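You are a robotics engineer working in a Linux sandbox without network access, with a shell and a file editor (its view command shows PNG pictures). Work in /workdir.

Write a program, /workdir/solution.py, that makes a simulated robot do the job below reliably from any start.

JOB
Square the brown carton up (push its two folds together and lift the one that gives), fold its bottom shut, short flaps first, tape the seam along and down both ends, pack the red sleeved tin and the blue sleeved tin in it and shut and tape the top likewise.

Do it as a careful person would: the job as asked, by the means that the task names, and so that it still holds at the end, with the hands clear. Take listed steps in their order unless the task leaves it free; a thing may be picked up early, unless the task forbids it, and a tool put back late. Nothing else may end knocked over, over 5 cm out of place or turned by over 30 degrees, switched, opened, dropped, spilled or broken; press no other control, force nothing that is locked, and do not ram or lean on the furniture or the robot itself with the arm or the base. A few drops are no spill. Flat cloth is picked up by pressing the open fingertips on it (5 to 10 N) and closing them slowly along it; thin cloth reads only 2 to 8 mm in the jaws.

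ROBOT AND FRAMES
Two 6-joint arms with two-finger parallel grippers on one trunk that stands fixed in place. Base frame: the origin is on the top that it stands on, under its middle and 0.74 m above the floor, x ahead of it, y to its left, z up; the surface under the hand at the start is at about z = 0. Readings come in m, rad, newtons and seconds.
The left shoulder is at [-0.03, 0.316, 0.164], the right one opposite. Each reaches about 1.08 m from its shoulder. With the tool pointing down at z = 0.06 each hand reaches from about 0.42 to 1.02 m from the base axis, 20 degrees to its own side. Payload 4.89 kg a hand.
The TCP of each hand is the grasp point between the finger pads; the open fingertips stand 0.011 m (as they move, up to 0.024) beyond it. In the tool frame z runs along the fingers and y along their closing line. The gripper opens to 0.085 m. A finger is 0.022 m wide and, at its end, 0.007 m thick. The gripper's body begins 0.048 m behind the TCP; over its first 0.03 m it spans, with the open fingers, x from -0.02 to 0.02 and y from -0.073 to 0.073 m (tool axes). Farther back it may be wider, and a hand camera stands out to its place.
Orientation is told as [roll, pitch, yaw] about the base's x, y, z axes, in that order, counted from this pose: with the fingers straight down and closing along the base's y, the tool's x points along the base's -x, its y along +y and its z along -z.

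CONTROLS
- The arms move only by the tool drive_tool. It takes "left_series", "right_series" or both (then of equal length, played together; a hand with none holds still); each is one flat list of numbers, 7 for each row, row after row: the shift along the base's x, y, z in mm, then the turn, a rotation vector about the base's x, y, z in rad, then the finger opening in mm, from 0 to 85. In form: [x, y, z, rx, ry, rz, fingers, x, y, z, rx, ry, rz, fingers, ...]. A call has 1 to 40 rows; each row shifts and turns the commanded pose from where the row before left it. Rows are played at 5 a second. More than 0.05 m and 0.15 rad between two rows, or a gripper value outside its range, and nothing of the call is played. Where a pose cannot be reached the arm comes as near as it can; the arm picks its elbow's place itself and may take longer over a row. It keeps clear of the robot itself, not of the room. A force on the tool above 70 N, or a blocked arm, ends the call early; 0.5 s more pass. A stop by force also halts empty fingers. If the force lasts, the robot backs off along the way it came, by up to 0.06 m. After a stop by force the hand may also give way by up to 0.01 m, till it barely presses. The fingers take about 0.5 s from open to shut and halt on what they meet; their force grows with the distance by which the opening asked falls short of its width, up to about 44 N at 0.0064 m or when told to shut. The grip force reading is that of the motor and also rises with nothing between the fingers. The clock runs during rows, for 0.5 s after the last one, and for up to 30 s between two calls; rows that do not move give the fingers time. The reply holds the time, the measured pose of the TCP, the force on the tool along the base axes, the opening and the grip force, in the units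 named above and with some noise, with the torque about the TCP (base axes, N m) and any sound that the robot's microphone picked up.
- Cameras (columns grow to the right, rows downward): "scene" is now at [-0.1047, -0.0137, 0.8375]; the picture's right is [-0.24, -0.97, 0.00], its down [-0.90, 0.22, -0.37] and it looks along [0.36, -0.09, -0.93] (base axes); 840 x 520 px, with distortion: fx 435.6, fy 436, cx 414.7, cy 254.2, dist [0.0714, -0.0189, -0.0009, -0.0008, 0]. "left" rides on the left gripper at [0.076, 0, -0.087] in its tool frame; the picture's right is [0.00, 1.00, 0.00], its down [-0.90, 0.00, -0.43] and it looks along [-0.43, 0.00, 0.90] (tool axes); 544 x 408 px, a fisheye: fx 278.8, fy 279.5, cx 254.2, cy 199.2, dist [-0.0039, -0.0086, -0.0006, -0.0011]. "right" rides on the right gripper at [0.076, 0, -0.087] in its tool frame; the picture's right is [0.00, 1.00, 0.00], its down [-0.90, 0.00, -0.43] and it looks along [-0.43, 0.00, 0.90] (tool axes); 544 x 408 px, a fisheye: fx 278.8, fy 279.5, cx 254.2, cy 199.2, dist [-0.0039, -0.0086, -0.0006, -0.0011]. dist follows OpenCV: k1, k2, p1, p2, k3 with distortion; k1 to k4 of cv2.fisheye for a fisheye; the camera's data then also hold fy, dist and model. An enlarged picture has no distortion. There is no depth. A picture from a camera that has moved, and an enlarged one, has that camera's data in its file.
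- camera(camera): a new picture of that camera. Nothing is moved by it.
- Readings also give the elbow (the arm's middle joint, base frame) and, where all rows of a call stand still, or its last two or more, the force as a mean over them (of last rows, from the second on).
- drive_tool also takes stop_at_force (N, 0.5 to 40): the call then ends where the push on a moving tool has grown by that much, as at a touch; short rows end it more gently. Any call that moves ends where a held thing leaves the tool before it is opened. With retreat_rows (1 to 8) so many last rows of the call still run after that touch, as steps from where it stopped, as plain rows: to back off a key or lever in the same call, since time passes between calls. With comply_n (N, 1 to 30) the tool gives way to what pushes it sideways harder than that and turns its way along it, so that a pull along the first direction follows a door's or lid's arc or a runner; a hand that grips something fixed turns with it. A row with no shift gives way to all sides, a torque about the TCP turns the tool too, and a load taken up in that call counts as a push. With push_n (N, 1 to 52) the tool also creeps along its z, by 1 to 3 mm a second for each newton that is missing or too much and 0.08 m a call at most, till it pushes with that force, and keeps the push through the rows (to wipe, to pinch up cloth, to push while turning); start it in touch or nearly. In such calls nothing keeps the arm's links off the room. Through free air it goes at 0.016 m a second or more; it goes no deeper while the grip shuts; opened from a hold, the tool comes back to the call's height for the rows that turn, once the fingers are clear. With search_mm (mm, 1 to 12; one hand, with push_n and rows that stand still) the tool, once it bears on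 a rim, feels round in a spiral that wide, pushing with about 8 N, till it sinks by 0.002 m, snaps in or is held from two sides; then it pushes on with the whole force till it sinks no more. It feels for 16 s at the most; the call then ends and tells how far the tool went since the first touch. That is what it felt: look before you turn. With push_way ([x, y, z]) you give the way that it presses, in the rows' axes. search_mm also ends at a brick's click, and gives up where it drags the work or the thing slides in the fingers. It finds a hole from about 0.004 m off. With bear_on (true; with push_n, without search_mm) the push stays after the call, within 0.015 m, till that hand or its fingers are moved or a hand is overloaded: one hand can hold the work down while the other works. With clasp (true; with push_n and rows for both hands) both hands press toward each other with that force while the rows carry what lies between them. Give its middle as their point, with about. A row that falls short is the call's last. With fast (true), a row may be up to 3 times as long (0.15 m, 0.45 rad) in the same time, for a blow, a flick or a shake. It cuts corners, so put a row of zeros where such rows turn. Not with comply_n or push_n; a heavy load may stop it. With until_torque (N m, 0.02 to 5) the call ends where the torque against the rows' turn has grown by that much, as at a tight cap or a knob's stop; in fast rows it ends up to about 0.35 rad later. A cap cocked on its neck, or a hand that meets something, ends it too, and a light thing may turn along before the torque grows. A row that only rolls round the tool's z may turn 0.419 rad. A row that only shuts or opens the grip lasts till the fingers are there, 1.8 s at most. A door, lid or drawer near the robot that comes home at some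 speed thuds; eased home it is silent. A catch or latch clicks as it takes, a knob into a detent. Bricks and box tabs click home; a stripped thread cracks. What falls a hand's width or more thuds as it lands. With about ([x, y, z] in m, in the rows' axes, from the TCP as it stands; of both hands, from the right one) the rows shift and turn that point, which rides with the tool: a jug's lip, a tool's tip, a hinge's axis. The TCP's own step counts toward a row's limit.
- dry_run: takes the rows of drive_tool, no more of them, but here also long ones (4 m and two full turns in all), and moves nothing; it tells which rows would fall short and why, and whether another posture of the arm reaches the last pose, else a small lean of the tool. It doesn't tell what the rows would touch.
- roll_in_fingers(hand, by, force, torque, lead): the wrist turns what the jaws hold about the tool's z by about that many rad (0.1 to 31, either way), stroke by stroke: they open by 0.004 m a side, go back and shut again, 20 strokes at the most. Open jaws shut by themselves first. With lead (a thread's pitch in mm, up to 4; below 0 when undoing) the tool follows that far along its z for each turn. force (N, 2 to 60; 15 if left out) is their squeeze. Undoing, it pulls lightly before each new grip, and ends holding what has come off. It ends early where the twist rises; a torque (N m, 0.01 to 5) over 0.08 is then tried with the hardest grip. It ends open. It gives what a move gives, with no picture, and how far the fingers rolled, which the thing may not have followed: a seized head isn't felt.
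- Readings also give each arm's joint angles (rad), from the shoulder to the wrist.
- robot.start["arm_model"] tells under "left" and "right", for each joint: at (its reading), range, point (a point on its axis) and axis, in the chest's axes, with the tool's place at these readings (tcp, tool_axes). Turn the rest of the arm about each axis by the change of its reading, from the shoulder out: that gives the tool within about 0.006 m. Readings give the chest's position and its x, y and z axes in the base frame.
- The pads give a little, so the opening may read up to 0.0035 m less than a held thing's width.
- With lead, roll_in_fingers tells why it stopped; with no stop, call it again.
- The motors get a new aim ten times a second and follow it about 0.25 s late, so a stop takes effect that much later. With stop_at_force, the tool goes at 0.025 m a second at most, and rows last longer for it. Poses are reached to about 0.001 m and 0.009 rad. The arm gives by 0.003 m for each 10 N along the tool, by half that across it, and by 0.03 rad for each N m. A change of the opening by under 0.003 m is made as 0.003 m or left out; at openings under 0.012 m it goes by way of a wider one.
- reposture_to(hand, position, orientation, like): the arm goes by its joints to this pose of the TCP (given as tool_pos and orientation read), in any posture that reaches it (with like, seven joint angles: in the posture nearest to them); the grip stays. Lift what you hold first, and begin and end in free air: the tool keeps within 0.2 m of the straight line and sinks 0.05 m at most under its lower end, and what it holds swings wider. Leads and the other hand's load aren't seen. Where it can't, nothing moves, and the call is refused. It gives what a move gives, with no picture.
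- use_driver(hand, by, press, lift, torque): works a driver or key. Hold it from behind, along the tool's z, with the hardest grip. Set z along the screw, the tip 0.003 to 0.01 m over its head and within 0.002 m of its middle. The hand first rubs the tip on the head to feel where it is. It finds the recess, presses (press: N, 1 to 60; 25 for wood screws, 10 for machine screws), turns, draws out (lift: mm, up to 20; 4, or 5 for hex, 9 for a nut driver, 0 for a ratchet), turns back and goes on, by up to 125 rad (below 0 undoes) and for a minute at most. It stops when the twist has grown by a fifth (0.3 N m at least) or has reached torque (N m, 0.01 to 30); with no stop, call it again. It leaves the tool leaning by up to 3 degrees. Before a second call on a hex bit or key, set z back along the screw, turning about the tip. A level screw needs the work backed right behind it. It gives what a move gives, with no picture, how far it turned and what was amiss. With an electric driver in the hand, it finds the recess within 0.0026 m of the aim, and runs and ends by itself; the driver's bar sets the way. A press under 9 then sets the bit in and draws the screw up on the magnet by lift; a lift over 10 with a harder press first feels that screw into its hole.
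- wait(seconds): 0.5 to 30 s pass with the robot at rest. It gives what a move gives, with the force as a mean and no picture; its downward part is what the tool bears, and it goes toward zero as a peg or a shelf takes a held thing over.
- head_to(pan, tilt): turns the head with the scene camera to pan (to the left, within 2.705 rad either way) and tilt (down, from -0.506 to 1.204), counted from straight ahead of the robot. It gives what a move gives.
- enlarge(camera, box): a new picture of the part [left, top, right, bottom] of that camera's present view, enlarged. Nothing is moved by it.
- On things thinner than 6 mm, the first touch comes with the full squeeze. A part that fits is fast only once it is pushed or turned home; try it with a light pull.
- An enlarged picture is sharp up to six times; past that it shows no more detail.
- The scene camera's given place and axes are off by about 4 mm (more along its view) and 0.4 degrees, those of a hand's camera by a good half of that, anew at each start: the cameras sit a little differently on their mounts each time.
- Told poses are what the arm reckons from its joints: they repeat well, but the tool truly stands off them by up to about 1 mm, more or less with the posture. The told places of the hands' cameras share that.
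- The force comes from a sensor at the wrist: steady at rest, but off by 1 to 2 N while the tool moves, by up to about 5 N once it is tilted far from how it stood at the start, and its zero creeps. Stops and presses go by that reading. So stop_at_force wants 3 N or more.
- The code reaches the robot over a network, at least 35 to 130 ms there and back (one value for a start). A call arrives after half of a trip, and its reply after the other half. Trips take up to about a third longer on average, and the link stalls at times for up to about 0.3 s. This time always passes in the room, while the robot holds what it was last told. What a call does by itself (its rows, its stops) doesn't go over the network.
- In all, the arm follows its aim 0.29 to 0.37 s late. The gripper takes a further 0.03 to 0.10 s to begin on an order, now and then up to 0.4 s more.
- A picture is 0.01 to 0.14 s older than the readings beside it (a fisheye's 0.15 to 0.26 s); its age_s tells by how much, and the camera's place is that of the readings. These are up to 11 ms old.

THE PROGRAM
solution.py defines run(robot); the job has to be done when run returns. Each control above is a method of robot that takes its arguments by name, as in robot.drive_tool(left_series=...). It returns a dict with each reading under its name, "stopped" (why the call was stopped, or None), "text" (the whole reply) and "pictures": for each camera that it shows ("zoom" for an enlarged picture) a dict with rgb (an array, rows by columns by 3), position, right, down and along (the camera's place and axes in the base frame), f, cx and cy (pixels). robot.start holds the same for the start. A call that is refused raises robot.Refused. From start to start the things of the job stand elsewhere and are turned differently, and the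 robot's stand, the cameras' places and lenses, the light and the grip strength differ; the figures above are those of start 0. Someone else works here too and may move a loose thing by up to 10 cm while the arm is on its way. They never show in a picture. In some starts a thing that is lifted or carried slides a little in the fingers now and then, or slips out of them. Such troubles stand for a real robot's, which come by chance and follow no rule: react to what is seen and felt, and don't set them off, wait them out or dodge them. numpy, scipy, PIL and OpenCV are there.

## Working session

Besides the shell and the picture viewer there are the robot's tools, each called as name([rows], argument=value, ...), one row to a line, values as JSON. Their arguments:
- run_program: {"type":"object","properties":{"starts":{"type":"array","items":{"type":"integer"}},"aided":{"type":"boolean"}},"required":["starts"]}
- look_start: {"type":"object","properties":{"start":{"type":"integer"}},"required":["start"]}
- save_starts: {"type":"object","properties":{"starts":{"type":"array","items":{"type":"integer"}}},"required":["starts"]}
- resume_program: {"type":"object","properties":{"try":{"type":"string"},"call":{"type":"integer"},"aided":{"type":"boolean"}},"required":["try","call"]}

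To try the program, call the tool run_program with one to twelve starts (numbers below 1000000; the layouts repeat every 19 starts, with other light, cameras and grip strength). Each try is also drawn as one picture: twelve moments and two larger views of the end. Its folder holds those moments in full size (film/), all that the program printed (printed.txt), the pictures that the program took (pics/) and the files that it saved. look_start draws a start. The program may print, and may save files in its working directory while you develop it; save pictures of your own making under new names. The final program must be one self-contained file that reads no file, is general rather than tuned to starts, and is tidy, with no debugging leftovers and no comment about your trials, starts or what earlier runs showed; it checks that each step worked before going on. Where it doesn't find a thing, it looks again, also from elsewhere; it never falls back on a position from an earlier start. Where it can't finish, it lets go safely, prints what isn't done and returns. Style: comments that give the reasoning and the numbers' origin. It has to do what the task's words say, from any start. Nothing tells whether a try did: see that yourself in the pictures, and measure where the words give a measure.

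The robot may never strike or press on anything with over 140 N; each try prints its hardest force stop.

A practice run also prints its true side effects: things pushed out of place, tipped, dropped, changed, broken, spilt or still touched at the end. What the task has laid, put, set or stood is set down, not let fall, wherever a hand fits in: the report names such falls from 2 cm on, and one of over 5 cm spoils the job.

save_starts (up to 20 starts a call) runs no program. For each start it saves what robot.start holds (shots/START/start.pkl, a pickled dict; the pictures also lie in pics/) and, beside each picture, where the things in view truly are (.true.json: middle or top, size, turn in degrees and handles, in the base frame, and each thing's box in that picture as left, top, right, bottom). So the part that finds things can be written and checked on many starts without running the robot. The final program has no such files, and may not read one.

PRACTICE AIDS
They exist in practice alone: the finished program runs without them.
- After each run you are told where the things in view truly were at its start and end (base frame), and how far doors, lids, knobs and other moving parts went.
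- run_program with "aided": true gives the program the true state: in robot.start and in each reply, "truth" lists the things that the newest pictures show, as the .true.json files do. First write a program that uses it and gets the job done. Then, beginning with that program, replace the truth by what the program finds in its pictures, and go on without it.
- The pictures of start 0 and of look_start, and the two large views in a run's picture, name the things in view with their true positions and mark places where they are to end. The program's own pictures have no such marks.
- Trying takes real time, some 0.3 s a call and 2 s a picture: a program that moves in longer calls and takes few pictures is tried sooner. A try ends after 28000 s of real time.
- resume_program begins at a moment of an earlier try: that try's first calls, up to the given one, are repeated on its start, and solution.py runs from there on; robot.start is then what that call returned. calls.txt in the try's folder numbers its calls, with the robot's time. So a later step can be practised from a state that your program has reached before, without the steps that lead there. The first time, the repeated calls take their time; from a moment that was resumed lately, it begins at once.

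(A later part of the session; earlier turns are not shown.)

run_program(starts=[190,195,214,215,234,203,204,208,194,201,199,200], aided=true)

```text
start 190: the program ran to its end; ended at 1268 s after 451 calls; force stops 0; side effects: none; picture: runs/078_start190/film.png
truly, at the start (base frame, m): brown carton middle [0.188, -0.232, 0.002], turned -116.0 degrees; red sleeved tin middle [0.139, 0.017, 0.021], turned -73.0 degrees; brown carton inside top [0.148, -0.212, 0.079], turned -116.0 degrees; blue sleeved tin middle [0.326, 0.025, 0.021], turned -56.0 degrees; round pie tin middle [0.565, 0.055, 0.023], turned -90.0 degrees; leaflet middle [0.551, -0.326, 0.133], turned -90.0 degrees; round pie tin middle [0.57, -0.65, 0.023], turned -90.0 degrees; round pie tin middle [0.57, 0.18, 0.023], turned -90.0 degrees; brown carton left top flap middle [0.276, -0.247, 0.008], turned to 0.0 degrees (shut 90.0, open 0.0); end handle middle [0.375, 0.157, 0.009], turned -90.0 degrees; red tape gun middle [0.21, -0.597, 0.029], turned -13.0 degrees; brown carton front top flap middle [0.268, -0.271, 0.002], turned to 0.0 degrees (shut 90.0, open 0.0); thumb nut middle [0.274, 0.145, 0.018], turned -90.0 degrees; brown carton left wall middle [0.199, -0.209, 0.008], turned to 2.0 degrees (shut 90.0, open 0.0); end handle middle [0.375, 0.232, 0.009], turned -90.0 degrees
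truly, at the end (base frame, m): brown carton middle [0.254, 0.039, 0.052], turned 42.0 degrees
truly, parts that move: brown carton left top flap turns from 90 (shut) to 0 (open) degrees: 0 at the start, 0 to 115.4 on the way, 90 at the end; brown carton front top flap turns from 90 (shut) to 0 (open) degrees: 0 at the start, -0.3 to 90.3 on the way, 90.3 at the end; brown carton left wall turns from 90 (shut) to 0 (open) degrees: 2 at the start, 2 to 135 on the way, 88.8 at the end; brown carton left bottom flap turns from 90 (shut) to 0 (open) degrees: 0 at the start, 0 to 115.3 on the way, 89.7 at the end; brown carton front bottom flap turns from 90 (shut) to 0 (open) degrees: 0 at the start, 0 to 90.3 on the way, 90 at the end; brown carton back wall turns from 90 (shut) to 0 (open) degrees: 178 at the start, 45 to 178 on the way, 91.2 at the end; brown carton back bottom flap turns from 90 (shut) to 0 (open) degrees: 0 at the start, 0 to 90.3 on the way, 90 at the end; brown carton back top flap turns from 90 (shut) to 0 (open) degrees: 0 at the start, -0.1 to 90.3 on the way, 90.3 at the end
Letting go and looking again: a move was stopped (stopped in row 7 (left hand): the force on the tool changed by as much as was asked; the commanded pose now lies on the row's line, as far along as the tool got).
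done
steps 11@332 12@366 13@436 real 2205

start 195: the program ran to its end; ended at 1661 s after 489 calls; force stops 0; side effects: jig nut tipped; jig nut tipped; jig nut was pushed out of place; jig nut was pushed out of place; picture: runs/078_start195/film.png
truly, at the start (base frame, m): brown carton middle [0.309, -0.267, 0.002], turned -92.0 degrees; red sleeved tin middle [0.299, -0.048, 0.021], turned 4.0 degrees; brown carton inside top [0.265, -0.265, 0.079], turned -92.0 degrees; blue sleeved tin middle [0.429, 0.0, 0.021], turned -70.0 degrees; round pie tin middle [0.615, 0.005, 0.023], turned -90.0 degrees; leaflet middle [0.532, -0.359, 0.133], turned -91.0 degrees; round pie tin middle [0.62, -0.7, 0.023], turned -90.0 degrees; brown carton left top flap middle [0.395, -0.245, 0.008], turned to 0.0 degrees (shut 90.0, open 0.0); round pie tin middle [0.62, 0.13, 0.023], turned -90.0 degrees; brown carton right top flap middle [0.387, -0.445, 0.004], turned to -0.0 degrees (shut 90.0, open 0.0); brown carton back top flap middle [0.392, -0.42, 0.011], turned to 0.0 degrees (shut 90.0, open 0.0); brown carton front top flap middle [0.398, -0.271, 0.002], turned to 0.0 degrees (shut 90.0, open 0.0); end handle middle [0.425, 0.107, 0.009], turned -90.0 degrees; brown carton left wall middle [0.31, -0.242, 0.008], turned to 2.0 degrees (shut 90.0, open 0.0); thumb nut middle [0.324, 0.095, 0.018], turned -90.0 degrees; red tape gun middle [0.229, -0.578, 0.029], turned -5.0 degrees
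truly, at the end (base frame, m): brown carton middle [0.237, 0.0, 0.002], turned 163.0 degrees; red sleeved tin middle [-0.017, 0.136, 0.021], turned -45.0 degrees; blue sleeved tin middle [0.101, 0.111, 0.021], turned 0.0 degrees
truly, parts that move: brown carton left top flap turns from 90 (shut) to 0 (open) degrees: 0 at the start, -6 to 0 on the way, -1.2 at the end; brown carton right top flap turns from 90 (shut) to 0 (open) degrees: -0 at the start, -2.2 to -0 on the way, -1.4 at the end; brown carton back top flap turns from 90 (shut) to 0 (open) degrees: 0 at the start, -0.1 to 60.3 on the way, 31.1 at the end; brown carton front top flap turns from 90 (shut) to 0 (open) degrees: 0 at the start, -6.8 to 9.2 on the way, -0 at the end; brown carton left wall turns from 90 (shut) to 0 (open) degrees: 2 at the start, 2 to 135 on the way, 89.9 at the end; brown carton left bottom flap turns from 90 (shut) to 0 (open) degrees: 0 at the start, 0 to 116.3 on the way, 87.1 at the end; brown carton front bottom flap turns from 90 (shut) to 0 (open) degrees: 0 at the start, -3 to 90.3 on the way, 51.2 at the end; brown carton back wall turns from 90 (shut) to 0 (open) degrees: 178 at the start, 45 to 178 on the way, 90.1 at the end
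Letting go and looking again: could not find the box.
Letting go and looking again: could not find the box.
Letting go and looking again: no room to move the box.
Letting go and looking again: no room to move the box.
Letting go and looking again: no room to move the box.
Letting go and looking again: no room to move the box.
Letting go and looking again: no room to move the box.
Letting go and looking again: the fingers missed the flap.
Letting go and looking again: the right hand found nothing to press on.
Letting go and looking again: the right arm has no room to work on the box.
Letting go and looking again: the right arm has no room to work on the box.
Letting go and looking again: the right arm has no room to work on the box.
Letting go and looking again: the left arm fell short.
Letting go and looking again: a move was stopped (stopped in row 4 (left hand): the force on the tool changed by as much as was asked; the commanded pose now lies on the row's line, as far along as the tool got).
Letting go and looking again: the right hand found nothing to press on.
Letting go and looking again: the right hand found nothing to press on.
GAVE UP in 6 tape the bottom : it did not work in 6 tries [('accomplish', 2384)]
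steps 4@76 5@99 6@130 real 2629

start 214: the program ran to its end; ended at 1278 s after 422 calls; force stops 0; side effects: none; picture: runs/078_start214/film.png
truly, at the start (base frame, m): brown carton middle [0.309, -0.267, 0.002], turned -92.0 degrees; red sleeved tin middle [0.299, -0.048, 0.021], turned 4.0 degrees; brown carton inside top [0.265, -0.265, 0.079], turned -92.0 degrees; blue sleeved tin middle [0.429, 0.0, 0.021], turned -70.0 degrees; round pie tin middle [0.615, 0.005, 0.023], turned -90.0 degrees; end handle middle [0.425, 0.107, 0.009], turned -90.0 degrees; brown carton left top flap middle [0.395, -0.245, 0.008], turned to 0.0 degrees (shut 90.0, open 0.0); thumb nut middle [0.324, 0.095, 0.018], turned -90.0 degrees; brown carton front top flap middle [0.398, -0.271, 0.002], turned to 0.0 degrees (shut 90.0, open 0.0); red tape gun middle [0.229, -0.578, 0.029], turned -5.0 degrees; round pie tin middle [0.62, -0.7, 0.023], turned -90.0 degrees; leaflet middle [0.532, -0.359, 0.133], turned -91.0 degrees; brown carton left wall middle [0.31, -0.242, 0.008], turned to 2.0 degrees (shut 90.0, open 0.0); thumb nut middle [0.281, 0.095, 0.018], turned -90.0 degrees; tack pin middle [0.324, 0.15, 0.025], turned -90.0 degrees; round pie tin middle [0.62, 0.13, 0.023], turned -90.0 degrees
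truly, at the end (base frame, m): brown carton middle [0.284, -0.023, 0.052], turned 41.0 degrees; brown carton inside top [0.334, -0.08, 0.008], turned 41.0 degrees
truly, parts that move: brown carton left top flap turns from 90 (shut) to 0 (open) degrees: 0 at the start, 0 to 114.9 on the way, 90 at the end; brown carton front top flap turns from 90 (shut) to 0 (open) degrees: 0 at the start, -0.2 to 90.3 on the way, 90.3 at the end; brown carton left wall turns from 90 (shut) to 0 (open) degrees: 2 at the start, 2 to 134.5 on the way, 88.8 at the end; brown carton left bottom flap turns from 90 (shut) to 0 (open) degrees: 0 at the start, 0 to 117.7 on the way, 89.7 at the end; brown carton front bottom flap turns from 90 (shut) to 0 (open) degrees: 0 at the start, -0.8 to 90.3 on the way, 90 at the end; brown carton back wall turns from 90 (shut) to 0 (open) degrees: 178 at the start, 45.5 to 178 on the way, 91.2 at the end; brown carton right wall turns from 90 (shut) to 0 (open) degrees: 2 at the start, 2 to 134.5 on the way, 88.8 at the end; brown carton back bottom flap turns from 90 (shut) to 0 (open) degrees: 0 at the start, -0.9 to 90.3 on the way, 90 at the end
Letting go and looking again: a move was stopped (stopped in row 6 (left hand): the held thing left the tool; the commanded pose is now the measured one).
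done
steps 11@300 12@331 13@394 real 2317

start 215: the program ran to its end; ended at 1386 s after 461 calls; force stops 0; side effects: none; picture: runs/078_start215/film.png
truly, at the start (base frame, m): red sleeved tin middle [0.2, -0.065, 0.021], turned 18.0 degrees; brown carton inside top [0.081, -0.289, 0.079], turned -7.0 degrees; blue sleeved tin middle [0.432, -0.045, 0.021], turned 35.0 degrees; leaflet middle [0.54, -0.413, 0.133], turned -88.0 degrees; thumb nut middle [0.274, 0.045, 0.018], turned -90.0 degrees; end handle middle [0.375, 0.057, 0.009], turned -90.0 degrees; tack pin middle [0.274, 0.1, 0.025], turned -90.0 degrees; thumb nut middle [0.231, 0.045, 0.018], turned -90.0 degrees; round pie tin middle [0.565, -0.045, 0.023], turned -90.0 degrees; tack pin middle [0.231, 0.1, 0.025], turned -90.0 degrees; end handle middle [0.375, 0.132, 0.009], turned -90.0 degrees; brown carton right top flap middle [0.27, -0.18, 0.004], turned to -0.0 degrees (shut 90.0, open 0.0); tack pin middle [0.274, 0.145, 0.025], turned -90.0 degrees; brown carton back top flap middle [0.245, -0.173, 0.011], turned to 0.0 degrees (shut 90.0, open 0.0); red tape gun middle [0.193, -0.611, 0.029], turned 26.0 degrees; thumb nut middle [0.188, 0.045, 0.018], turned -90.0 degrees
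truly, at the end (base frame, m): brown carton middle [0.255, -0.062, 0.052], turned 48.0 degrees; brown carton inside top [0.312, -0.114, 0.008], turned 48.0 degrees
truly, parts that move: brown carton right top flap turns from 90 (shut) to 0 (open) degrees: -0 at the start, -0 to 114.5 on the way, 90 at the end; brown carton back top flap turns from 90 (shut) to 0 (open) degrees: 0 at the start, -2.3 to 90.3 on the way, 90.3 at the end; brown carton right wall turns from 90 (shut) to 0 (open) degrees: 2 at the start, 2 to 135 on the way, 89 at the end; brown carton back wall turns from 90 (shut) to 0 (open) degrees: 178 at the start, 45 to 178 on the way, 91 at the end; brown carton left top flap turns from 90 (shut) to 0 (open) degrees: 0 at the start, 0 to 113.4 on the way, 90 at the end; brown carton front top flap turns from 90 (shut) to 0 (open) degrees: 0 at the start, -0.3 to 90.3 on the way, 90.3 at the end; brown carton left wall turns from 90 (shut) to 0 (open) degrees: 2 at the start, 2 to 135 on the way, 89 at the end; brown carton back bottom flap turns from 90 (shut) to 0 (open) degrees: 0 at the start, -5.7 to 90.3 on the way, 89.8 at the end
Letting go and looking again: the blue tin is not where it was.
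Letting go and looking again: the right hand found nothing to press on.
done
steps 11@315 12@377 13@446 real 2460

start 234: the program ran to its end; ended at 1319 s after 445 calls; force stops 0; side effects: none; picture: runs/078_start234/film.png
truly, at the start (base frame, m): red sleeved tin middle [0.2, -0.065, 0.021], turned 18.0 degrees; brown carton inside top [0.081, -0.289, 0.079], turned -7.0 degrees; blue sleeved tin middle [0.432, -0.045, 0.021], turned 35.0 degrees; leaflet middle [0.54, -0.412, 0.133], turned -88.0 degrees; round pie tin middle [0.565, -0.045, 0.023], turned -90.0 degrees; end handle middle [0.375, 0.057, 0.009], turned -90.0 degrees; round pie tin middle [0.57, 0.08, 0.023], turned -90.0 degrees; thumb nut middle [0.274, 0.045, 0.018], turned -90.0 degrees; end handle middle [0.375, 0.132, 0.009], turned -90.0 degrees; tack pin middle [0.274, 0.1, 0.025], turned -90.0 degrees; brown carton right top flap middle [0.27, -0.18, 0.004], turned to -0.0 degrees (shut 90.0, open 0.0); thumb nut middle [0.231, 0.045, 0.018], turned -90.0 degrees; brown carton back top flap middle [0.245, -0.173, 0.011], turned to 0.0 degrees (shut 90.0, open 0.0); tack pin middle [0.274, 0.145, 0.025], turned -90.0 degrees; tack pin middle [0.231, 0.1, 0.025], turned -90.0 degrees; red tape gun middle [0.193, -0.611, 0.029], turned 26.0 degrees
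truly, at the end (base frame, m): brown carton middle [0.246, -0.073, 0.052], turned 54.0 degrees; brown carton inside top [0.308, -0.118, 0.008], turned 54.0 degrees
truly, parts that move: brown carton right top flap turns from 90 (shut) to 0 (open) degrees: -0 at the start, -0 to 115.8 on the way, 90 at the end; brown carton back top flap turns from 90 (shut) to 0 (open) degrees: 0 at the start, -2.4 to 90.3 on the way, 90.3 at the end; brown carton right wall turns from 90 (shut) to 0 (open) degrees: 2 at the start, 2 to 134.3 on the way, 89.1 at the end; brown carton left top flap turns from 90 (shut) to 0 (open) degrees: 0 at the start, 0 to 113.4 on the way, 90 at the end; brown carton front top flap turns from 90 (shut) to 0 (open) degrees: 0 at the start, -0.4 to 90.3 on the way, 90.3 at the end; brown carton back wall turns from 90 (shut) to 0 (open) degrees: 178 at the start, 45.7 to 178 on the way, 90.9 at the end; brown carton back bottom flap turns from 90 (shut) to 0 (open) degrees: 0 at the start, -5.9 to 90.3 on the way, 90 at the end; brown carton left wall turns from 90 (shut) to 0 (open) degrees: 2 at the start, 2 to 134.3 on the way, 89.1 at the end
done
steps 11@332 12@364 13@430 real 2306

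start 203: the program ran to its end; ended at 1398 s after 456 calls; force stops 0; side effects: none; picture: runs/078_start203/film.png
truly, at the start (base frame, m): brown carton middle [0.281, -0.217, 0.002], turned -113.0 degrees; red sleeved tin middle [0.181, 0.02, 0.021], turned -172.0 degrees; brown carton inside top [0.24, -0.199, 0.079], turned -113.0 degrees; blue sleeved tin middle [0.428, 0.068, 0.021], turned 66.0 degrees; round pie tin middle [0.565, 0.055, 0.023], turned -90.0 degrees; round pie tin middle [0.57, 0.18, 0.023], turned -90.0 degrees; leaflet middle [0.522, -0.263, 0.133], turned -98.0 degrees; end handle middle [0.375, 0.157, 0.009], turned -90.0 degrees; brown carton back top flap middle [0.305, -0.389, 0.011], turned to 0.0 degrees (shut 90.0, open 0.0); end handle middle [0.375, 0.232, 0.009], turned -90.0 degrees; brown carton front top flap middle [0.363, -0.251, 0.002], turned to 0.0 degrees (shut 90.0, open 0.0); brown carton left top flap middle [0.369, -0.226, 0.008], turned to 0.0 degrees (shut 90.0, open 0.0); brown carton back wall middle [0.223, -0.355, 0.011], turned to 178.0 degrees (shut 90.0, open 0.0); thumb nut middle [0.274, 0.145, 0.018], turned -90.0 degrees; tack pin middle [0.274, 0.2, 0.025], turned -90.0 degrees; red tape gun middle [0.189, -0.587, 0.029], turned -9.0 degrees
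truly, at the end (base frame, m): brown carton middle [0.251, 0.034, 0.052], turned 44.0 degrees
truly, parts that move: brown carton back top flap turns from 90 (shut) to 0 (open) degrees: 0 at the start, -4.8 to 90.3 on the way, 90.3 at the end; brown carton front top flap turns from 90 (shut) to 0 (open) degrees: 0 at the start, -5.7 to 90.3 on the way, 90.3 at the end; brown carton left top flap turns from 90 (shut) to 0 (open) degrees: 0 at the start, 0 to 114.2 on the way, 90 at the end; brown carton back wall turns from 90 (shut) to 0 (open) degrees: 178 at the start, 45 to 178 on the way, 90.7 at the end; brown carton left bottom flap turns from 90 (shut) to 0 (open) degrees: 0 at the start, 0 to 116.6 on the way, 89.7 at the end; brown carton front bottom flap turns from 90 (shut) to 0 (open) degrees: 0 at the start, -2.8 to 90.3 on the way, 90 at the end; brown carton left wall turns from 90 (shut) to 0 (open) degrees: 2 at the start, 2 to 135 on the way, 89.3 at the end; brown carton back bottom flap turns from 90 (shut) to 0 (open) degrees: 0 at the start, 0 to 90.3 on the way, 90 at the end
done
steps 11@332 12@365 13@442 real 2425

start 204: the program ran to its end; ended at 1539 s after 442 calls; force stops 0; side effects: none; picture: runs/078_start204/film.png
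truly, at the start (base frame, m): brown carton middle [0.166, -0.21, 0.002], turned -86.0 degrees; red sleeved tin middle [0.147, 0.007, 0.021], turned -118.0 degrees; brown carton inside top [0.122, -0.213, 0.079], turned -86.0 degrees; blue sleeved tin middle [0.435, 0.021, 0.021], turned 115.0 degrees; round pie tin middle [0.57, -0.65, 0.023], turned -90.0 degrees; leaflet middle [0.519, -0.265, 0.133], turned -87.0 degrees; round pie tin middle [0.565, 0.055, 0.023], turned -90.0 degrees; red tape gun middle [0.216, -0.574, 0.029], turned -10.0 degrees; brown carton left top flap middle [0.249, -0.178, 0.008], turned to 0.0 degrees (shut 90.0, open 0.0); brown carton front top flap middle [0.255, -0.203, 0.002], turned to 0.0 degrees (shut 90.0, open 0.0); end handle middle [0.375, 0.157, 0.009], turned -90.0 degrees; brown carton right top flap middle [0.264, -0.377, 0.004], turned to -0.0 degrees (shut 90.0, open 0.0); brown carton back top flap middle [0.266, -0.352, 0.011], turned to 0.0 degrees (shut 90.0, open 0.0); round pie tin middle [0.57, 0.18, 0.023], turned -90.0 degrees; thumb nut middle [0.274, 0.145, 0.018], turned -90.0 degrees; brown carton left wall middle [0.164, -0.184, 0.008], turned to 2.0 degrees (shut 90.0, open 0.0)
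truly, at the end (base frame, m): brown carton middle [0.255, 0.04, 0.052], turned 43.0 degrees
truly, parts that move: brown carton left top flap turns from 90 (shut) to 0 (open) degrees: 0 at the start, 0 to 114.6 on the way, 90 at the end; brown carton front top flap turns from 90 (shut) to 0 (open) degrees: 0 at the start, -1.1 to 90.3 on the way, 90.3 at the end; brown carton right top flap turns from 90 (shut) to 0 (open) degrees: -0 at the start, -0 to 114.7 on the way, 90 at the end; brown carton back top flap turns from 90 (shut) to 0 (open) degrees: 0 at the start, 0 to 90.3 on the way, 90.3 at the end; brown carton left wall turns from 90 (shut) to 0 (open) degrees: 2 at the start, 2 to 135 on the way, 89.2 at the end; brown carton left bottom flap turns from 90 (shut) to 0 (open) degrees: 0 at the start, 0 to 117.3 on the way, 89.7 at the end; brown carton front bottom flap turns from 90 (shut) to 0 (open) degrees: 0 at the start, -0.2 to 90.3 on the way, 90 at the end; brown carton back wall turns from 90 (shut) to 0 (open) degrees: 178 at the start, 45 to 178 on the way, 90.8 at the end
done
steps 11@321 12@353 13@429 real 2573

start 208: the program ran to its end; ended at 1448 s after 413 calls; force stops 0; side effects: none; picture: runs/078_start208/film.png
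truly, at the start (base frame, m): brown carton middle [0.204, -0.159, 0.002], turned -62.0 degrees; red sleeved tin middle [0.142, 0.051, 0.021], turned -167.0 degrees; brown carton inside top [0.164, -0.18, 0.079], turned -62.0 degrees; blue sleeved tin middle [0.454, -0.025, 0.021], turned -129.0 degrees; leaflet middle [0.525, -0.321, 0.133], turned -92.0 degrees; round pie tin middle [0.62, -0.6, 0.023], turned -90.0 degrees; round pie tin middle [0.615, 0.105, 0.023], turned -90.0 degrees; brown carton left top flap middle [0.267, -0.097, 0.008], turned to 0.0 degrees (shut 90.0, open 0.0); brown carton front top flap middle [0.282, -0.117, 0.002], turned to 0.0 degrees (shut 90.0, open 0.0); brown carton right top flap middle [0.361, -0.274, 0.004], turned to -0.0 degrees (shut 90.0, open 0.0); red tape gun middle [0.249, -0.548, 0.029], turned 2.0 degrees; brown carton back top flap middle [0.352, -0.25, 0.011], turned to -0.0 degrees (shut 90.0, open 0.0); end handle middle [0.425, 0.207, 0.009], turned -90.0 degrees; brown carton right wall middle [0.286, -0.314, 0.004], turned to 2.0 degrees (shut 90.0, open 0.0); thumb nut middle [0.324, 0.195, 0.018], turned -90.0 degrees; brown carton back wall middle [0.274, -0.291, 0.011], turned to 178.0 degrees (shut 90.0, open 0.0)
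truly, at the end (base frame, m): brown carton middle [0.244, 0.044, 0.052], turned 42.0 degrees
truly, parts that move: brown carton left top flap turns from 90 (shut) to 0 (open) degrees: 0 at the start, 0 to 113.6 on the way, 90 at the end; brown carton front top flap turns from 90 (shut) to 0 (open) degrees: 0 at the start, -0.1 to 90.3 on the way, 90.3 at the end; brown carton right top flap turns from 90 (shut) to 0 (open) degrees: -0 at the start, -0 to 115.1 on the way, 90 at the end; brown carton back top flap turns from 90 (shut) to 0 (open) degrees: -0 at the start, -1 to 90.3 on the way, 90.3 at the end; brown carton right wall turns from 90 (shut) to 0 (open) degrees: 2 at the start, 2 to 135 on the way, 89 at the end; brown carton back wall turns from 90 (shut) to 0 (open) degrees: 178 at the start, 45 to 178 on the way, 91 at the end; brown carton left wall turns from 90 (shut) to 0 (open) degrees: 2 at the start, 2 to 135 on the way, 89 at the end; brown carton left bottom flap turns from 90 (shut) to 0 (open) degrees: 0 at the start, 0 to 115.9 on the way, 89.7 at the end
done
steps 11@304 12@336 13@400 real 2417

start 194: the program did not end by itself; ended at 179 s after 62 calls; force stops 0; side effects: none; picture: runs/078_start194/film.png
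truly, at the start (base frame, m): brown carton middle [0.212, -0.233, 0.002], turned -58.0 degrees; red sleeved tin middle [0.155, -0.039, 0.021], turned 139.0 degrees; brown carton inside top [0.174, -0.257, 0.079], turned -58.0 degrees; blue sleeved tin middle [0.411, -0.003, 0.021], turned -76.0 degrees; round pie tin middle [0.615, 0.005, 0.023], turned -90.0 degrees; end handle middle [0.425, 0.107, 0.009], turned -90.0 degrees; leaflet middle [0.572, -0.31, 0.133], turned -89.0 degrees; thumb nut middle [0.324, 0.095, 0.018], turned -90.0 degrees; red tape gun middle [0.258, -0.601, 0.029], turned 30.0 degrees; brown carton left top flap middle [0.271, -0.167, 0.008], turned to 0.0 degrees (shut 90.0, open 0.0); brown carton front top flap middle [0.287, -0.187, 0.002], turned to 0.0 degrees (shut 90.0, open 0.0); thumb nut middle [0.281, 0.095, 0.018], turned -90.0 degrees; tack pin middle [0.324, 0.15, 0.025], turned -90.0 degrees; round pie tin middle [0.62, 0.13, 0.023], turned -90.0 degrees; end handle middle [0.425, 0.182, 0.009], turned -90.0 degrees; tack pin middle [0.281, 0.15, 0.025], turned -90.0 degrees
truly, at the end (base frame, m): brown carton middle [0.328, -0.096, 0.002], turned -88.0 degrees; red sleeved tin middle [-0.016, 0.135, 0.021], turned -135.0 degrees; brown carton inside top [0.283, -0.097, 0.079], turned -88.0 degrees; blue sleeved tin middle [0.102, 0.109, 0.021], turned 0.0 degrees
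truly, parts that move: brown carton left top flap turns from 90 (shut) to 0 (open) degrees: 0 at the start, 0 to 0 on the way, 0 at the end; brown carton front top flap turns from 90 (shut) to 0 (open) degrees: 0 at the start, 0 to 0.1 on the way, 0.1 at the end; brown carton left wall turns from 90 (shut) to 0 (open) degrees: 2 at the start, 2 to 134.4 on the way, 88.9 at the end; brown carton left bottom flap turns from 90 (shut) to 0 (open) degrees: 0 at the start, 0 to 0 on the way, 0 at the end; brown carton front bottom flap turns from 90 (shut) to 0 (open) degrees: 0 at the start, 0 to 0.1 on the way, 0.1 at the end; brown carton back wall turns from 90 (shut) to 0 (open) degrees: 178 at the start, 45.6 to 178 on the way, 91.1 at the end; brown carton right wall turns from 90 (shut) to 0 (open) degrees: 2 at the start, 2 to 134.4 on the way, 88.9 at the end; brown carton back top flap turns from 90 (shut) to 0 (open) degrees: 0 at the start, 0 to 0 on the way, 0 at the end

start 201: the program ran to its end; ended at 1429 s after 406 calls; force stops 0; side effects: none; picture: runs/078_start201/film.png
truly, at the start (base frame, m): brown carton middle [0.248, -0.287, 0.002], turned -74.0 degrees; red sleeved tin middle [0.227, -0.093, 0.021], turned 29.0 degrees; brown carton inside top [0.205, -0.299, 0.079], turned -74.0 degrees; blue sleeved tin middle [0.403, -0.094, 0.021], turned 72.0 degrees; brown carton back top flap middle [0.374, -0.407, 0.011], turned to 0.0 degrees (shut 90.0, open 0.0); brown carton back wall middle [0.288, -0.431, 0.011], turned to 178.0 degrees (shut 90.0, open 0.0); leaflet middle [0.59, -0.362, 0.133], turned -90.0 degrees; red tape gun middle [0.206, -0.613, 0.029], turned -4.0 degrees; brown carton back bottom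 flap middle [0.203, -0.455, 0.011], turned to 0.0 degrees (shut 90.0, open 0.0); round pie tin middle [0.615, 0.005, 0.023], turned -90.0 degrees; brown carton front top flap middle [0.334, -0.263, 0.002], turned to 0.0 degrees (shut 90.0, open 0.0); brown carton left top flap middle [0.323, -0.24, 0.008], turned to 0.0 degrees (shut 90.0, open 0.0); round pie tin middle [0.62, 0.13, 0.023], turned -90.0 degrees; brown carton left wall middle [0.241, -0.262, 0.008], turned to 2.0 degrees (shut 90.0, open 0.0); end handle middle [0.425, 0.107, 0.009], turned -90.0 degrees; brown carton front bottom flap middle [0.162, -0.31, 0.002], turned to 0.0 degrees (shut 90.0, open 0.0)
truly, at the end (base frame, m): brown carton middle [0.277, -0.018, 0.052], turned 45.0 degrees; brown carton inside top [0.331, -0.073, 0.008], turned 45.0 degrees
truly, parts that move: brown carton back top flap turns from 90 (shut) to 0 (open) degrees: 0 at the start, 0 to 90.3 on the way, 90.3 at the end; brown carton back wall turns from 90 (shut) to 0 (open) degrees: 178 at the start, 45.1 to 178 on the way, 91.2 at the end; brown carton back bottom flap turns from 90 (shut) to 0 (open) degrees: 0 at the start, 0 to 90.3 on the way, 90 at the end; brown carton front top flap turns from 90 (shut) to 0 (open) degrees: 0 at the start, -1.1 to 90.3 on the way, 90.3 at the end; brown carton left top flap turns from 90 (shut) to 0 (open) degrees: 0 at the start, 0 to 115.3 on the way, 90 at the end; brown carton left wall turns from 90 (shut) to 0 (open) degrees: 2 at the start, 2 to 134.9 on the way, 88.8 at the end; brown carton front bottom flap turns from 90 (shut) to 0 (open) degrees: 0 at the start, -0.1 to 90.3 on the way, 90 at the end; brown carton left bottom flap turns from 90 (shut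) to 0 (open) degrees: 0 at the start, 0 to 116.3 on the way, 89.7 at the end
done
steps 11@295 12@328 13@391 real 2358

start 199: the program ran to its end; ended at 1141 s after 387 calls; force stops 0; side effects: none; picture: runs/078_start199/film.png
truly, at the start (base frame, m): brown carton middle [0.322, -0.069, 0.002], turned -99.0 degrees; red sleeved tin middle [0.17, 0.149, 0.021], turned -48.0 degrees; brown carton inside top [0.278, -0.062, 0.079], turned -99.0 degrees; blue sleeved tin middle [0.371, 0.124, 0.021], turned -124.0 degrees; leaflet middle [0.587, -0.079, 0.133], turned -91.0 degrees; round pie tin middle [0.62, 0.33, 0.023], turned -90.0 degrees; round pie tin middle [0.615, 0.205, 0.023], turned -90.0 degrees; end handle middle [0.425, 0.307, 0.009], turned -90.0 degrees; brown carton back top flap middle [0.387, -0.231, 0.011], turned to 0.0 degrees (shut 90.0, open 0.0); end handle middle [0.425, 0.382, 0.009], turned -90.0 degrees; brown carton front top flap middle [0.41, -0.082, 0.002], turned to 0.0 degrees (shut 90.0, open 0.0); brown carton left top flap middle [0.41, -0.057, 0.008], turned to 0.0 degrees (shut 90.0, open 0.0); tack pin middle [0.324, 0.35, 0.025], turned -90.0 degrees; thumb nut middle [0.324, 0.295, 0.018], turned -90.0 degrees; red tape gun middle [0.371, -0.438, 0.029], turned 11.0 degrees; round pie tin middle [0.62, -0.5, 0.023], turned -90.0 degrees
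truly, at the end (base frame, m): brown carton middle [0.248, 0.05, 0.052], turned 41.0 degrees
truly, parts that move: brown carton back top flap turns from 90 (shut) to 0 (open) degrees: 0 at the start, 0 to 90.3 on the way, 90.3 at the end; brown carton front top flap turns from 90 (shut) to 0 (open) degrees: 0 at the start, -1.1 to 90.3 on the way, 90.3 at the end; brown carton left top flap turns from 90 (shut) to 0 (open) degrees: 0 at the start, 0 to 115.1 on the way, 90 at the end; brown carton left wall turns from 90 (shut) to 0 (open) degrees: 2 at the start, 2 to 134.3 on the way, 89.4 at the end; brown carton left bottom flap turns from 90 (shut) to 0 (open) degrees: 0 at the start, 0 to 116.9 on the way, 89.7 at the end; brown carton front bottom flap turns from 90 (shut) to 0 (open) degrees: 0 at the start, -5.8 to 90.3 on the way, 90 at the end; brown carton back wall turns from 90 (shut) to 0 (open) degrees: 178 at the start, 45.7 to 178 on the way, 90.6 at the end; brown carton back bottom flap turns from 90 (shut) to 0 (open) degrees: 0 at the start, -5.7 to 90.3 on the way, 90 at the end
done
steps 11@277 12@308 13@374 real 2057

start 200: the program ran to its end; ended at 1464 s after 417 calls; force stops 0; side effects: none; picture: runs/078_start200/film.png
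truly, at the start (base frame, m): brown carton middle [0.331, 0.018, 0.002], turned -94.0 degrees; red sleeved tin middle [0.183, 0.247, 0.021], turned 105.0 degrees; brown carton inside top [0.286, 0.021, 0.079], turned -94.0 degrees; blue sleeved tin middle [0.397, 0.302, 0.021], turned -60.0 degrees; leaflet middle [0.584, -0.051, 0.133], turned -88.0 degrees; brown carton left top flap middle [0.417, 0.038, 0.008], turned to 0.0 degrees (shut 90.0, open 0.0); brown carton front top flap middle [0.419, 0.012, 0.002], turned to 0.0 degrees (shut 90.0, open 0.0); brown carton left wall middle [0.332, 0.043, 0.008], turned to 2.0 degrees (shut 90.0, open 0.0); brown carton back top flap middle [0.41, -0.137, 0.011], turned to 0.0 degrees (shut 90.0, open 0.0); end handle middle [0.425, 0.482, 0.009], turned -90.0 degrees; end handle middle [0.425, 0.407, 0.009], turned -90.0 degrees; round pie tin middle [0.62, 0.43, 0.023], turned -90.0 degrees; tack pin middle [0.324, 0.45, 0.025], turned -90.0 degrees; tack pin middle [0.324, 0.495, 0.025], turned -90.0 degrees; brown carton back wall middle [0.321, -0.132, 0.011], turned to 178.0 degrees (shut 90.0, open 0.0); thumb nut middle [0.324, 0.395, 0.018], turned -90.0 degrees
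truly, at the end (base frame, m): brown carton middle [0.232, 0.05, 0.052], turned 44.0 degrees
truly, parts that move: brown carton left top flap turns from 90 (shut) to 0 (open) degrees: 0 at the start, 0 to 113.7 on the way, 90 at the end; brown carton front top flap turns from 90 (shut) to 0 (open) degrees: 0 at the start, -0.5 to 90.3 on the way, 90.3 at the end; brown carton left wall turns from 90 (shut) to 0 (open) degrees: 2 at the start, 2 to 135 on the way, 88.8 at the end; brown carton back top flap turns from 90 (shut) to 0 (open) degrees: 0 at the start, 0 to 90.3 on the way, 90.2 at the end; brown carton back wall turns from 90 (shut) to 0 (open) degrees: 178 at the start, 45 to 178 on the way, 91.2 at the end; brown carton left bottom flap turns from 90 (shut) to 0 (open) degrees: 0 at the start, 0 to 117.9 on the way, 89.7 at the end; brown carton front bottom flap turns from 90 (shut) to 0 (open) degrees: 0 at the start, -6.5 to 90.3 on the way, 90 at the end; brown carton back bottom flap turns from 90 (shut) to 0 (open) degrees: 0 at the start, -6.1 to 90.3 on the way, 90 at the end
Letting go and looking again: the carton is not where it was.
done
steps 11@305 12@338 13@403 real 2384
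```

```bash
cd /workdir; ls runs/078_start194; tail -5 runs/078_start194/calls.txt | cut -c1-300; tail -15 runs/078_start194/log.txt | cut -c1-250; cat runs/078_start194/printed.txt; cat /tmp/kall.txt
```

```text
calls.txt
film
film.png
log.txt
pics
printed.txt
replies.pkl
solution.py
state00.pkl
state01.pkl
state02.pkl
truth.jsonl
58 163.0 s drive_tool
59 168.6 s wait
60 174.5 s drive_tool
61 178.6 s drive_tool
62 178.6 s camera
48 square:2126 t=135 |l p[324,11,22] F[0.9,4.6,0.9] M[0.18,0.22,-0.04] w50.3 |r p[338,-368,26] F[0.2,-5.0,-0.7] M[-0.11,-0.04,-0.04] w50.3
49 square:2128/press:549 t=137 |r p[338,-365,27] F[0.5,-12.7,0.0] M[-0.32,0.0,0.03] w50.3
50 square:2128/press:549 t=138 |r p[338,-364,27] F[0.7,-15.4,-0.1] M[-0.31,0.01,0.02] w50.3
51 square:2130 t=142 |r p[338,-359,61] F[0.8,-13.5,0.9] M[-0.25,0.1,0.05] w50.3
52 square:2134 t=146 |r p[335,-292,153] F[0.0,-2.9,0.7] M[-0.06,-0.05,-0.05] w50.3
53 square:2135 t=147 |l p[324,11,22] F[0.3,2.3,0.2] M[0.25,0.04,-0.02] w50.3 |r p[335,-292,153] F[-0.1,-2.8,0.5] M[-0.05,-0.06,-0.04] w50.3
54 square:2138 t=150 |l p[323,20,23] F[0.9,0.8,0.3] M[0.25,0.17,0.04] w50.3 |r p[332,-219,171] F[-0.2,-1.7,1.0] M[-0.07,0.04,0.02] w50.3
55 square:2139 t=152 |r p[332,-219,171] F[-1.8,-1.9,10.6] M[0.05,0.09,0.04] w50.7
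56 square:2140 t=155 |l p[322,66,164] F[0.5,-0.5,-0.7] M[0.04,0.09,0.01] w50.3
57 square:2141/fold_back:623 t=159 |l p[289,385,503] F[1.3,-1.0,-0.2] M[0.19,0.15,0.11] w50.3
58 square:2143 t=163 |r p[329,-113,128] F[0.1,-1.2,1.1] M[-0.01,-0.03,-0.01] w50.3
59 square:2144/wait:541 t=169 |l p[290,385,503] F[1.2,-1.1,-0.2] M[0.2,0.15,0.11] w50.3 |r p[329,-113,128] F[0.2,-0.8,1.1] M[0.01,0.0,-0.01] w49.9
60 square:2145 t=174 |r p[334,-265,210] F[-0.1,0.2,-0.3] M[-0.07,-0.01,-0.02] w49.9
61 clear_view:1171/fold_back:623 t=179 |r p[290,-384,502] F[3.8,1.7,-4.0] M[-0.39,0.11,-0.46] w49.9
62 look:1185/glance:1181 t=179 camera scene
0  OK sim 855 cpu 119 n21   W[0.3,-0.02,45.0] S[0.28,-0.06,-83.0,-0.06] T[0.31,-0.04,25.0]+1 27s ['gunway0']  
xargs: python: terminated by signal 9
1  OK sim 814 cpu 35 n20   W[0.29,-0.0,45.0] S[0.3,0.14,-100.0,0.06] T[0.29,-0.0,45.0]+1 11s   
3  OK sim 852 cpu 61 n20   W[0.29,-0.0,45.0] S[0.3,-0.02,-83.0,-0.02] T[0.29,-0.0,45.0]+1 27s ['gunway24']  
4  OK sim 929 cpu 80 n21   W[0.34,-0.07,45.0] S[0.33,-0.1,-90.0,-0.1] T[0.31,-0.08,5.0]+1 16s ['gunway216', 'gunway160']  
5  OK sim 921 cpu 336 n22   W[0.34,-0.07,45.0] S[0.28,-0.08,-83.0,-0.08] T[0.33,-0.08,25.0]+1 12s ['gunway0']  
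6  OK sim 887 cpu 959 n21   W[0.32,-0.12,55.0] S[0.3,-0.11,-86.0,-0.11] T[0.33,-0.12,25.0]+1 35s ['gunway0'] {'e the carton': 5} 
```

```bash
cd /workdir; grep -E '^(STEP|  )' runs/078_start195/log.txt | grep -vE 'roller|  find (gun|red|blue|carton)|rooms' | cut -c1-220 | head -90
```

```text
STEP 0 survey real 0
STEP 1 plan real 21
  sites W (335 -74 45.0) T (330 -80 25.0) 1 S (281 -86 -85.0) (281 -86 -85.0)
STEP 2 square the carton real 71
  again blue tin (429 2 20.1) 0.49 was (427 -1 20.1) true (429 0 20.0)
  again red tin (299 -46 94.4) 0.48 was (299 -48 94.5) true (299 -48 94.0)
  !!TROUBLE ("a move was stopped (stopped in row 11 (left hand): the force on the tool changed by as much as was asked; the commanded pose now lies on the row's line, as far along as the tool got)",) park_tins:1976 move_
  carton (308 -267 -92.3) true (309 -267 -92.0)
  again carton (294 -89 -87.1) 0.60 was (281 -86 -85.0) true (294 -90 -87.0)
  carton (293 -89 -86.9) true (294 -90 -87.0)
  find_box (292 -84 -86.9) up0 [0, 0, 0, 0] a90 err(-2 -0 0.1) 0.75
  find_box (291 -85 -87.0) up0 [0, 0, 0, 0] a90 err(-3 -1 -0.0) 0.75
  BOX (292 -82 -87.1) up0 [0, 0, 0, 0] a89 err(-2 2 -0.1) 
STEP 3 stand it bottom up real 563
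  find_box (293 -81 -87.8) up0 [0, 0, 0, 0] a89 err(-1 3 -0.8) 0.76
  find_box (315 -79 -87.6) up-1 [0, 0, 0, 0] a89 err(8 -6 -3.6) 0.74
  BOX (316 -78 -88.0) up-1 [0, 0, -3, 0] a89 err(9 -5 -4.0) bb=1 fb=0 rb=0 rw=85
STEP 4 fold the bottom's short flaps real 676
  find_box (309 -74 -82.4) up-1 [0, 0, -3, 0] a89 err(2 -1 1.6) 0.56
  find_box (333 -81 -137.0) up-1 [0, 0, -3, 0] a89 err(-2 -7 -2.0) 0.67
  BOX (332 -78 -136.2) up-1 [0, 0, -3, 0] a89 err(-3 -4 -1.2) bb=1 rb=0 rw=85
  find_box (333 -77 -135.7) up-1 [0, 0, -3, 0] a89 err(-2 -3 -0.7) 0.62
  find_box (336 -76 -137.0) up-1 [65, 65, -3, 0] a89 err(-0 -2 0.0) 0.65
  BOX (335 -75 -136.6) up-1 [63, 66, -3, -3] a89 err(-1 -1 0.4) bb=-2 rb=68 rw=87
STEP 5 fold the bottom's long flaps real 843
  find_box (334 -74 -136.7) up-1 [63, 66, -3, -3] a89 err(-2 -0 0.3) 0.58
  find_box (332 -74 -137.9) up-1 [63, 66, 52, 52] a89 err(-0 -1 1.1) 0.63
  BOX (332 -74 -137.3) up-1 [63, 66, 54, 54] a89 err(-0 -1 1.7) bb=53 rb=88 rw=89
STEP 6 tape the bottom real 956
  !!TROUBLE ('no free way',) fetch_gun:2019 move_gun:1996 sliding:1625 floor_way:1616 find_path:228
  again gun (159 -211 112.0) 0.61 was (160 -205 110.0) true -
  find_box (414 46 -146.8) up-1 [63, 66, 54, 54] a89 err(163 21 -41.8) 0.47
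  find_box (415 46 -148.4) up-1 [63, 66, 54, 54] a89 err(164 21 -43.4) 0.48
  find_box (434 42 -155.4) up-1 [63, 66, 54, 54] a89 err(183 17 39.6) 0.49
  find_box (411 39 -144.3) up-1 [63, 66, 54, 54] a89 err(160 14 -39.3) 0.49
  find_box (452 48 -115.6) up-1 [63, 66, 54, 54] a89 err(201 23 -10.6) 0.39
  find_box (310 -87 -141.1) up-1 [63, 66, 54, 54] a89 err(59 -112 -36.1) 0.39
  find_box (346 -104 -149.6) up-1 [63, 66, 54, 54] a89 err(95 -129 -44.6) 0.44
  find_box (305 -86 -123.4) up-1 [63, 66, 54, 54] a89 err(54 -111 -18.4) 0.39
  find_box (327 -71 -142.0) up-1 [63, 66, 54, 54] a89 err(76 -96 -37.0) 0.36
  !!TROUBLE ('could not find the box',) look_around:1879 look_at_box:1884 box:1294
  find_box (410 40 -144.0) up-1 [63, 66, 54, 54] a89 err(159 15 -39.0) 0.50
  find_box (414 45 -145.0) up-1 [63, 66, 54, 54] a89 err(163 20 -40.0) 0.48
  find_box (413 44 -146.2) up-1 [63, 66, 54, 54] a89 err(162 19 -41.2) 0.48
  find_box (438 39 -159.8) up-1 [63, 66, 54, 54] a89 err(187 14 35.2) 0.47
  find_box (409 41 -146.1) up-1 [63, 66, 54, 54] a89 err(158 16 -41.1) 0.49
  find_box (452 48 -116.0) up-1 [63, 66, 54, 54] a89 err(201 23 -11.0) 0.39
  find_box (297 -100 -122.7) up-1 [63, 66, 54, 54] a89 err(46 -125 -17.7) 0.41
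  find_box (346 -102 -149.4) up-1 [63, 66, 54, 54] a89 err(95 -127 -44.4) 0.44
  find_box (315 -157 -136.4) up-1 [63, 66, 54, 54] a89 err(64 -182 -31.4) 0.44
  find_box (311 -92 -152.5) up-1 [63, 66, 54, 54] a89 err(60 -117 42.5) 0.41
  !!TROUBLE ('could not find the box',) look_around:1879 look_at_box:1884 box:1294
  find_box (410 40 -143.8) up-1 [63, 66, 54, 54] a89 err(159 15 -38.8) 0.51
  find_box (421 47 -142.9) up-1 [63, 66, 54, 54] a89 err(170 22 -37.9) 0.49
  find_box (415 46 -144.9) up-1 [63, 66, 54, 54] a89 err(164 21 -39.9) 0.49
  find_box (438 41 -158.6) up-1 [63, 66, 54, 54] a89 err(187 16 36.4) 0.47
  find_box (410 39 -143.9) up-1 [63, 66, 54, 54] a89 err(159 14 -38.9) 0.51
  BOX (415 45 -145.1) up-1 [63, 66, 57, 54] a89 err(164 20 -40.1) fb=52
  !!TROUBLE ('no room to take the box by a flap',) steer:2088 steering:1719 best:1463
  !!TROUBLE ('no room to move the box',) steer:2091 steering:1720 moving:1451
  find_box (415 47 -144.3) up-1 [63, 66, 57, 54] a89 err(164 22 -39.3) 0.49
  find_box (424 46 -143.0) up-1 [63, 66, 57, 54] a89 err(173 21 -38.0) 0.49
  find_box (423 46 -143.5) up-1 [63, 66, 57, 54] a89 err(172 21 -38.5) 0.49
  find_box (391 66 -140.7) up-1 [63, 66, 57, 54] a89 err(140 41 -35.7) 0.49
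  find_box (410 38 -144.0) up-1 [63, 66, 57, 54] a89 err(159 13 -39.0) 0.51
  BOX (416 43 -146.6) up-1 [63, 66, 51, 54] a89 err(165 18 -41.6) fb=52
  !!TROUBLE ('no room to take the box by a flap',) steer:2088 steering:1719 best:1463
  !!TROUBLE ('no room to move the box',) steer:2091 steering:1720 moving:1451
  find_box (423 45 -143.6) up-1 [63, 66, 51, 54] a89 err(172 20 -38.6) 0.49
  find_box (414 47 -144.7) up-1 [63, 66, 51, 54] a89 err(163 22 -39.7) 0.48
  find_box (420 47 -146.2) up-1 [63, 66, 51, 54] a89 err(169 22 -41.2) 0.49
  find_box (435 41 -156.1) up-1 [63, 66, 51, 54] a89 err(184 16 38.9) 0.49
  find_box (412 41 -143.2) up-1 [63, 66, 51, 54] a89 err(161 16 -38.2) 0.50
  BOX (413 45 -145.8) up-1 [63, 66, 51, 54] a89 err(162 20 -40.8) fb=52
  !!TROUBLE ('no room to take the box by a flap',) steer:2088 steering:1719 best:1463
  !!TROUBLE ('no room to move the box',) steer:2091 steering:1720 moving:1451
  find_box (413 45 -146.3) up-1 [63, 66, 51, 54] a89 err(162 20 -41.3) 0.48
  find_box (422 45 -143.6) up-1 [63, 66, 51, 54] a89 err(171 20 -38.6) 0.49
  find_box (415 43 -146.5) up-1 [63, 66, 51, 54] a89 err(164 18 -41.5) 0.49
  find_box (424 34 -154.9) up-1 [63, 66, 51, 54] a89 err(173 9 40.1) 0.48
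  find_box (409 40 -143.3) up-1 [63, 66, 51, 54] a89 err(158 15 -38.3) 0.51
  BOX (413 44 -145.7) up-1 [63, 66, 51, 54] a89 err(162 19 -40.7) fb=52
  !!TROUBLE ('no room to take the box by a flap',) steer:2088 steering:1719 best:1463
  !!TROUBLE ('no room to move the box',) steer:2091 steering:1720 moving:1451
  find_box (413 46 -146.4) up-1 [63, 66, 51, 54] a89 err(162 21 -41.4) 0.48
  find_box (422 46 -143.4) up-1 [63, 66, 51, 54] a89 err(171 21 -38.4) 0.49
  find_box (413 44 -146.7) up-1 [63, 66, 51, 54] a89 err(162 19 -41.7) 0.48
  find_box (388 66 -141.1) up-1 [63, 66, 51, 54] a89 err(137 41 -36.1) 0.47
  find_box (411 40 -144.7) up-1 [63, 66, 51, 54] a89 err(160 15 -39.7) 0.50
  BOX (413 45 -146.1) up-1 [63, 66, 51, 54] a89 err(162 20 -41.1) fb=52
```

```bash
cd /workdir; dmesg 2>/dev/null | tail -5; free -m; cat /sys/fs/cgroup/memory.events /sys/fs/cgroup/memory.max 2>/dev/null; ps aux | grep python | cut -c1-200; awk '/STEP 6/{f=1} f' runs/078_start195/log.txt | head -40 | cut -c1-220
```

```text
               total        used        free      shared  buff/cache   available
Mem:            3984         376        2992          13         854        3608
Swap:              0           0           0
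agent     6121  0.0  0.0   4320  2676 ?        S    21:36   0:00 grep python
STEP 6 tape the bottom real 956
  rooms [26]
131 begin:610/travel:604 t=497 |r p[206,-595,106] F[-1.3,-2.2,-0.3] M[0.31,-0.16,-0.13] w49.7
132 hand_picture:1211/wait:541 t=498 |l p[290,385,502] F[1.0,-0.1,0.5] M[0.01,0.15,0.05] w0.0 |r p[206,-595,106] F[-1.3,-2.1,0.2] M[0.29,-0.19,-0.12] w49.7
133 loose_thing:1268/hand_picture:1215 t=498 camera right
134 move_gun:1995/pick:1938 t=500 |r p[194,-594,76] F[-1.1,-2.1,-0.4] M[0.29,-0.16,-0.12] w49.7
135 move_gun:1995/pick:1939 t=503 |r p[176,-593,32] F[-1.0,-2.3,-0.3] M[0.33,-0.12,-0.13] w49.7
136 pick:1940/grip:538 t=505 |r p[176,-593,32] F[-1.3,-1.6,-0.1] M[0.27,-0.16,-0.02] w22.0
  !!TROUBLE ('no free way',) fetch_gun:2019 move_gun:1996 sliding:1625 floor_way:1616 find_path:228
137 move_gun:2001/lift:1949 t=536 |r p[176,-593,82] F[-1.5,-2.1,-4.4] M[0.22,0.06,-0.15] w22.0
138 put:1965/travel:604 t=551 |r p[195,-251,82] F[-2.7,-3.3,-3.3] M[-0.3,-0.3,0.49] w22.0
139 put:1966/lower:555 t=554 |r p[196,-250,33] F[-1.3,-1.4,0.5] M[0.04,-0.02,0.23] w22.0
140 open:1954/grip:538 t=557 |r p[196,-250,34] F[-0.8,0.5,0.4] M[-0.09,-0.14,0.05] w49.7
141 put:1967/leave:1960 t=558 |r p[186,-221,106] F[-0.8,0.5,-0.5] M[-0.13,-0.15,0.03] w49.7
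142 clear_view:1171/fold_back:623 t=564 |r p[290,-385,503] F[-0.7,2.2,0.9] M[-0.24,-0.07,-0.06] w49.7
143 look:1185/glance:1181 t=564 camera scene
  again gun (159 -211 112.0) 0.61 was (160 -205 110.0) true -
  find_box (414 46 -146.8) up-1 [63, 66, 54, 54] a89 err(163 21 -41.8) 0.47
144 look:1185/glance:1181 t=564 camera scene
  find_box (415 46 -148.4) up-1 [63, 66, 54, 54] a89 err(164 21 -43.4) 0.48
146 look:1185/glance:1181 t=584 camera scene
  find_box (434 42 -155.4) up-1 [63, 66, 54, 54] a89 err(183 17 39.6) 0.49
148 look:1185/glance:1181 t=596 camera scene
  find_box (411 39 -144.3) up-1 [63, 66, 54, 54] a89 err(160 14 -39.3) 0.49
149 views:1224/travel:604 t=609 |l p[539,-30,360] F[-0.4,0.6,0.8] M[-0.07,-0.06,0.0] w0.0
150 hand_picture:1211/wait:541 t=610 |l p[539,-30,360] F[-0.1,0.6,0.9] M[-0.06,-0.03,0.0] w0.0 |r p[291,-385,503] F[-0.7,2.4,0.6] M[-0.28,-0.09,-0.07] w49.7
151 views:1225/hand_picture:1215 t=610 camera left
  find_box (452 48 -115.6) up-1 [63, 66, 54, 54] a89 err(201 23 -10.6) 0.39
152 travel:599/fold_back:623 t=628 |l p[290,385,503] F[1.4,-0.5,0.7] M[0.05,0.22,0.1] w0.0
153 views:1224/travel:604 t=631 |r p[400,-450,360] F[-1.1,0.0,0.5] M[-0.01,-0.17,0.02] w49.7
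154 hand_picture:1211/wait:541 t=632 |l p[291,385,502] F[1.3,-0.1,0.5] M[0.02,0.21,0.07] w0.0 |r p[400,-450,360] F[-0.7,-0.4,0.2] M[0.04,-0.11,0.02] w49.7
155 views:1225/hand_picture:1215 t=632 camera right
  find_box (310 -87 -141.1) up-1 [63, 66, 54, 54] a89 err(59 -112 -36.1) 0.39
156 views:1224/travel:604 t=645 |r p[299,-700,360] F[-1.3,-0.5,-0.1] M[0.06,-0.21,0.01] w49.7
157 hand_picture:1211/wait:541 t=647 |l p[291,385,502] F[1.4,-0.3,0.4] M[0.05,0.2,0.09] w0.0 |r p[300,-700,360] F[-0.8,-0.6,0.1] M[0.07,-0.15,0.01] w49.7
158 views:1225/hand_picture:1215 t=647 camera right
  find_box (346 -104 -149.6) up-1 [63, 66, 54, 54] a89 err(95 -129 -44.6) 0.44
159 travel:599/fold_back:623 t=656 |r p[290,-386,502] F[-0.9,2.1,1.3] M[-0.22,-0.06,-0.04] w49.7
160 views:1224/travel:604 t=659 |l p[200,81,360] F[0.1,0.2,0.7] M[-0.01,0.01,0.0] w0.0
161 hand_picture:1211/wait:541 t=660 |l p[200,81,360] F[0.4,0.2,0.8] M[0.01,0.04,0.01] w0.0 |r p[290,-386,502] F[-0.7,2.1,1.3] M[-0.22,-0.04,-0.05] w49.7
```

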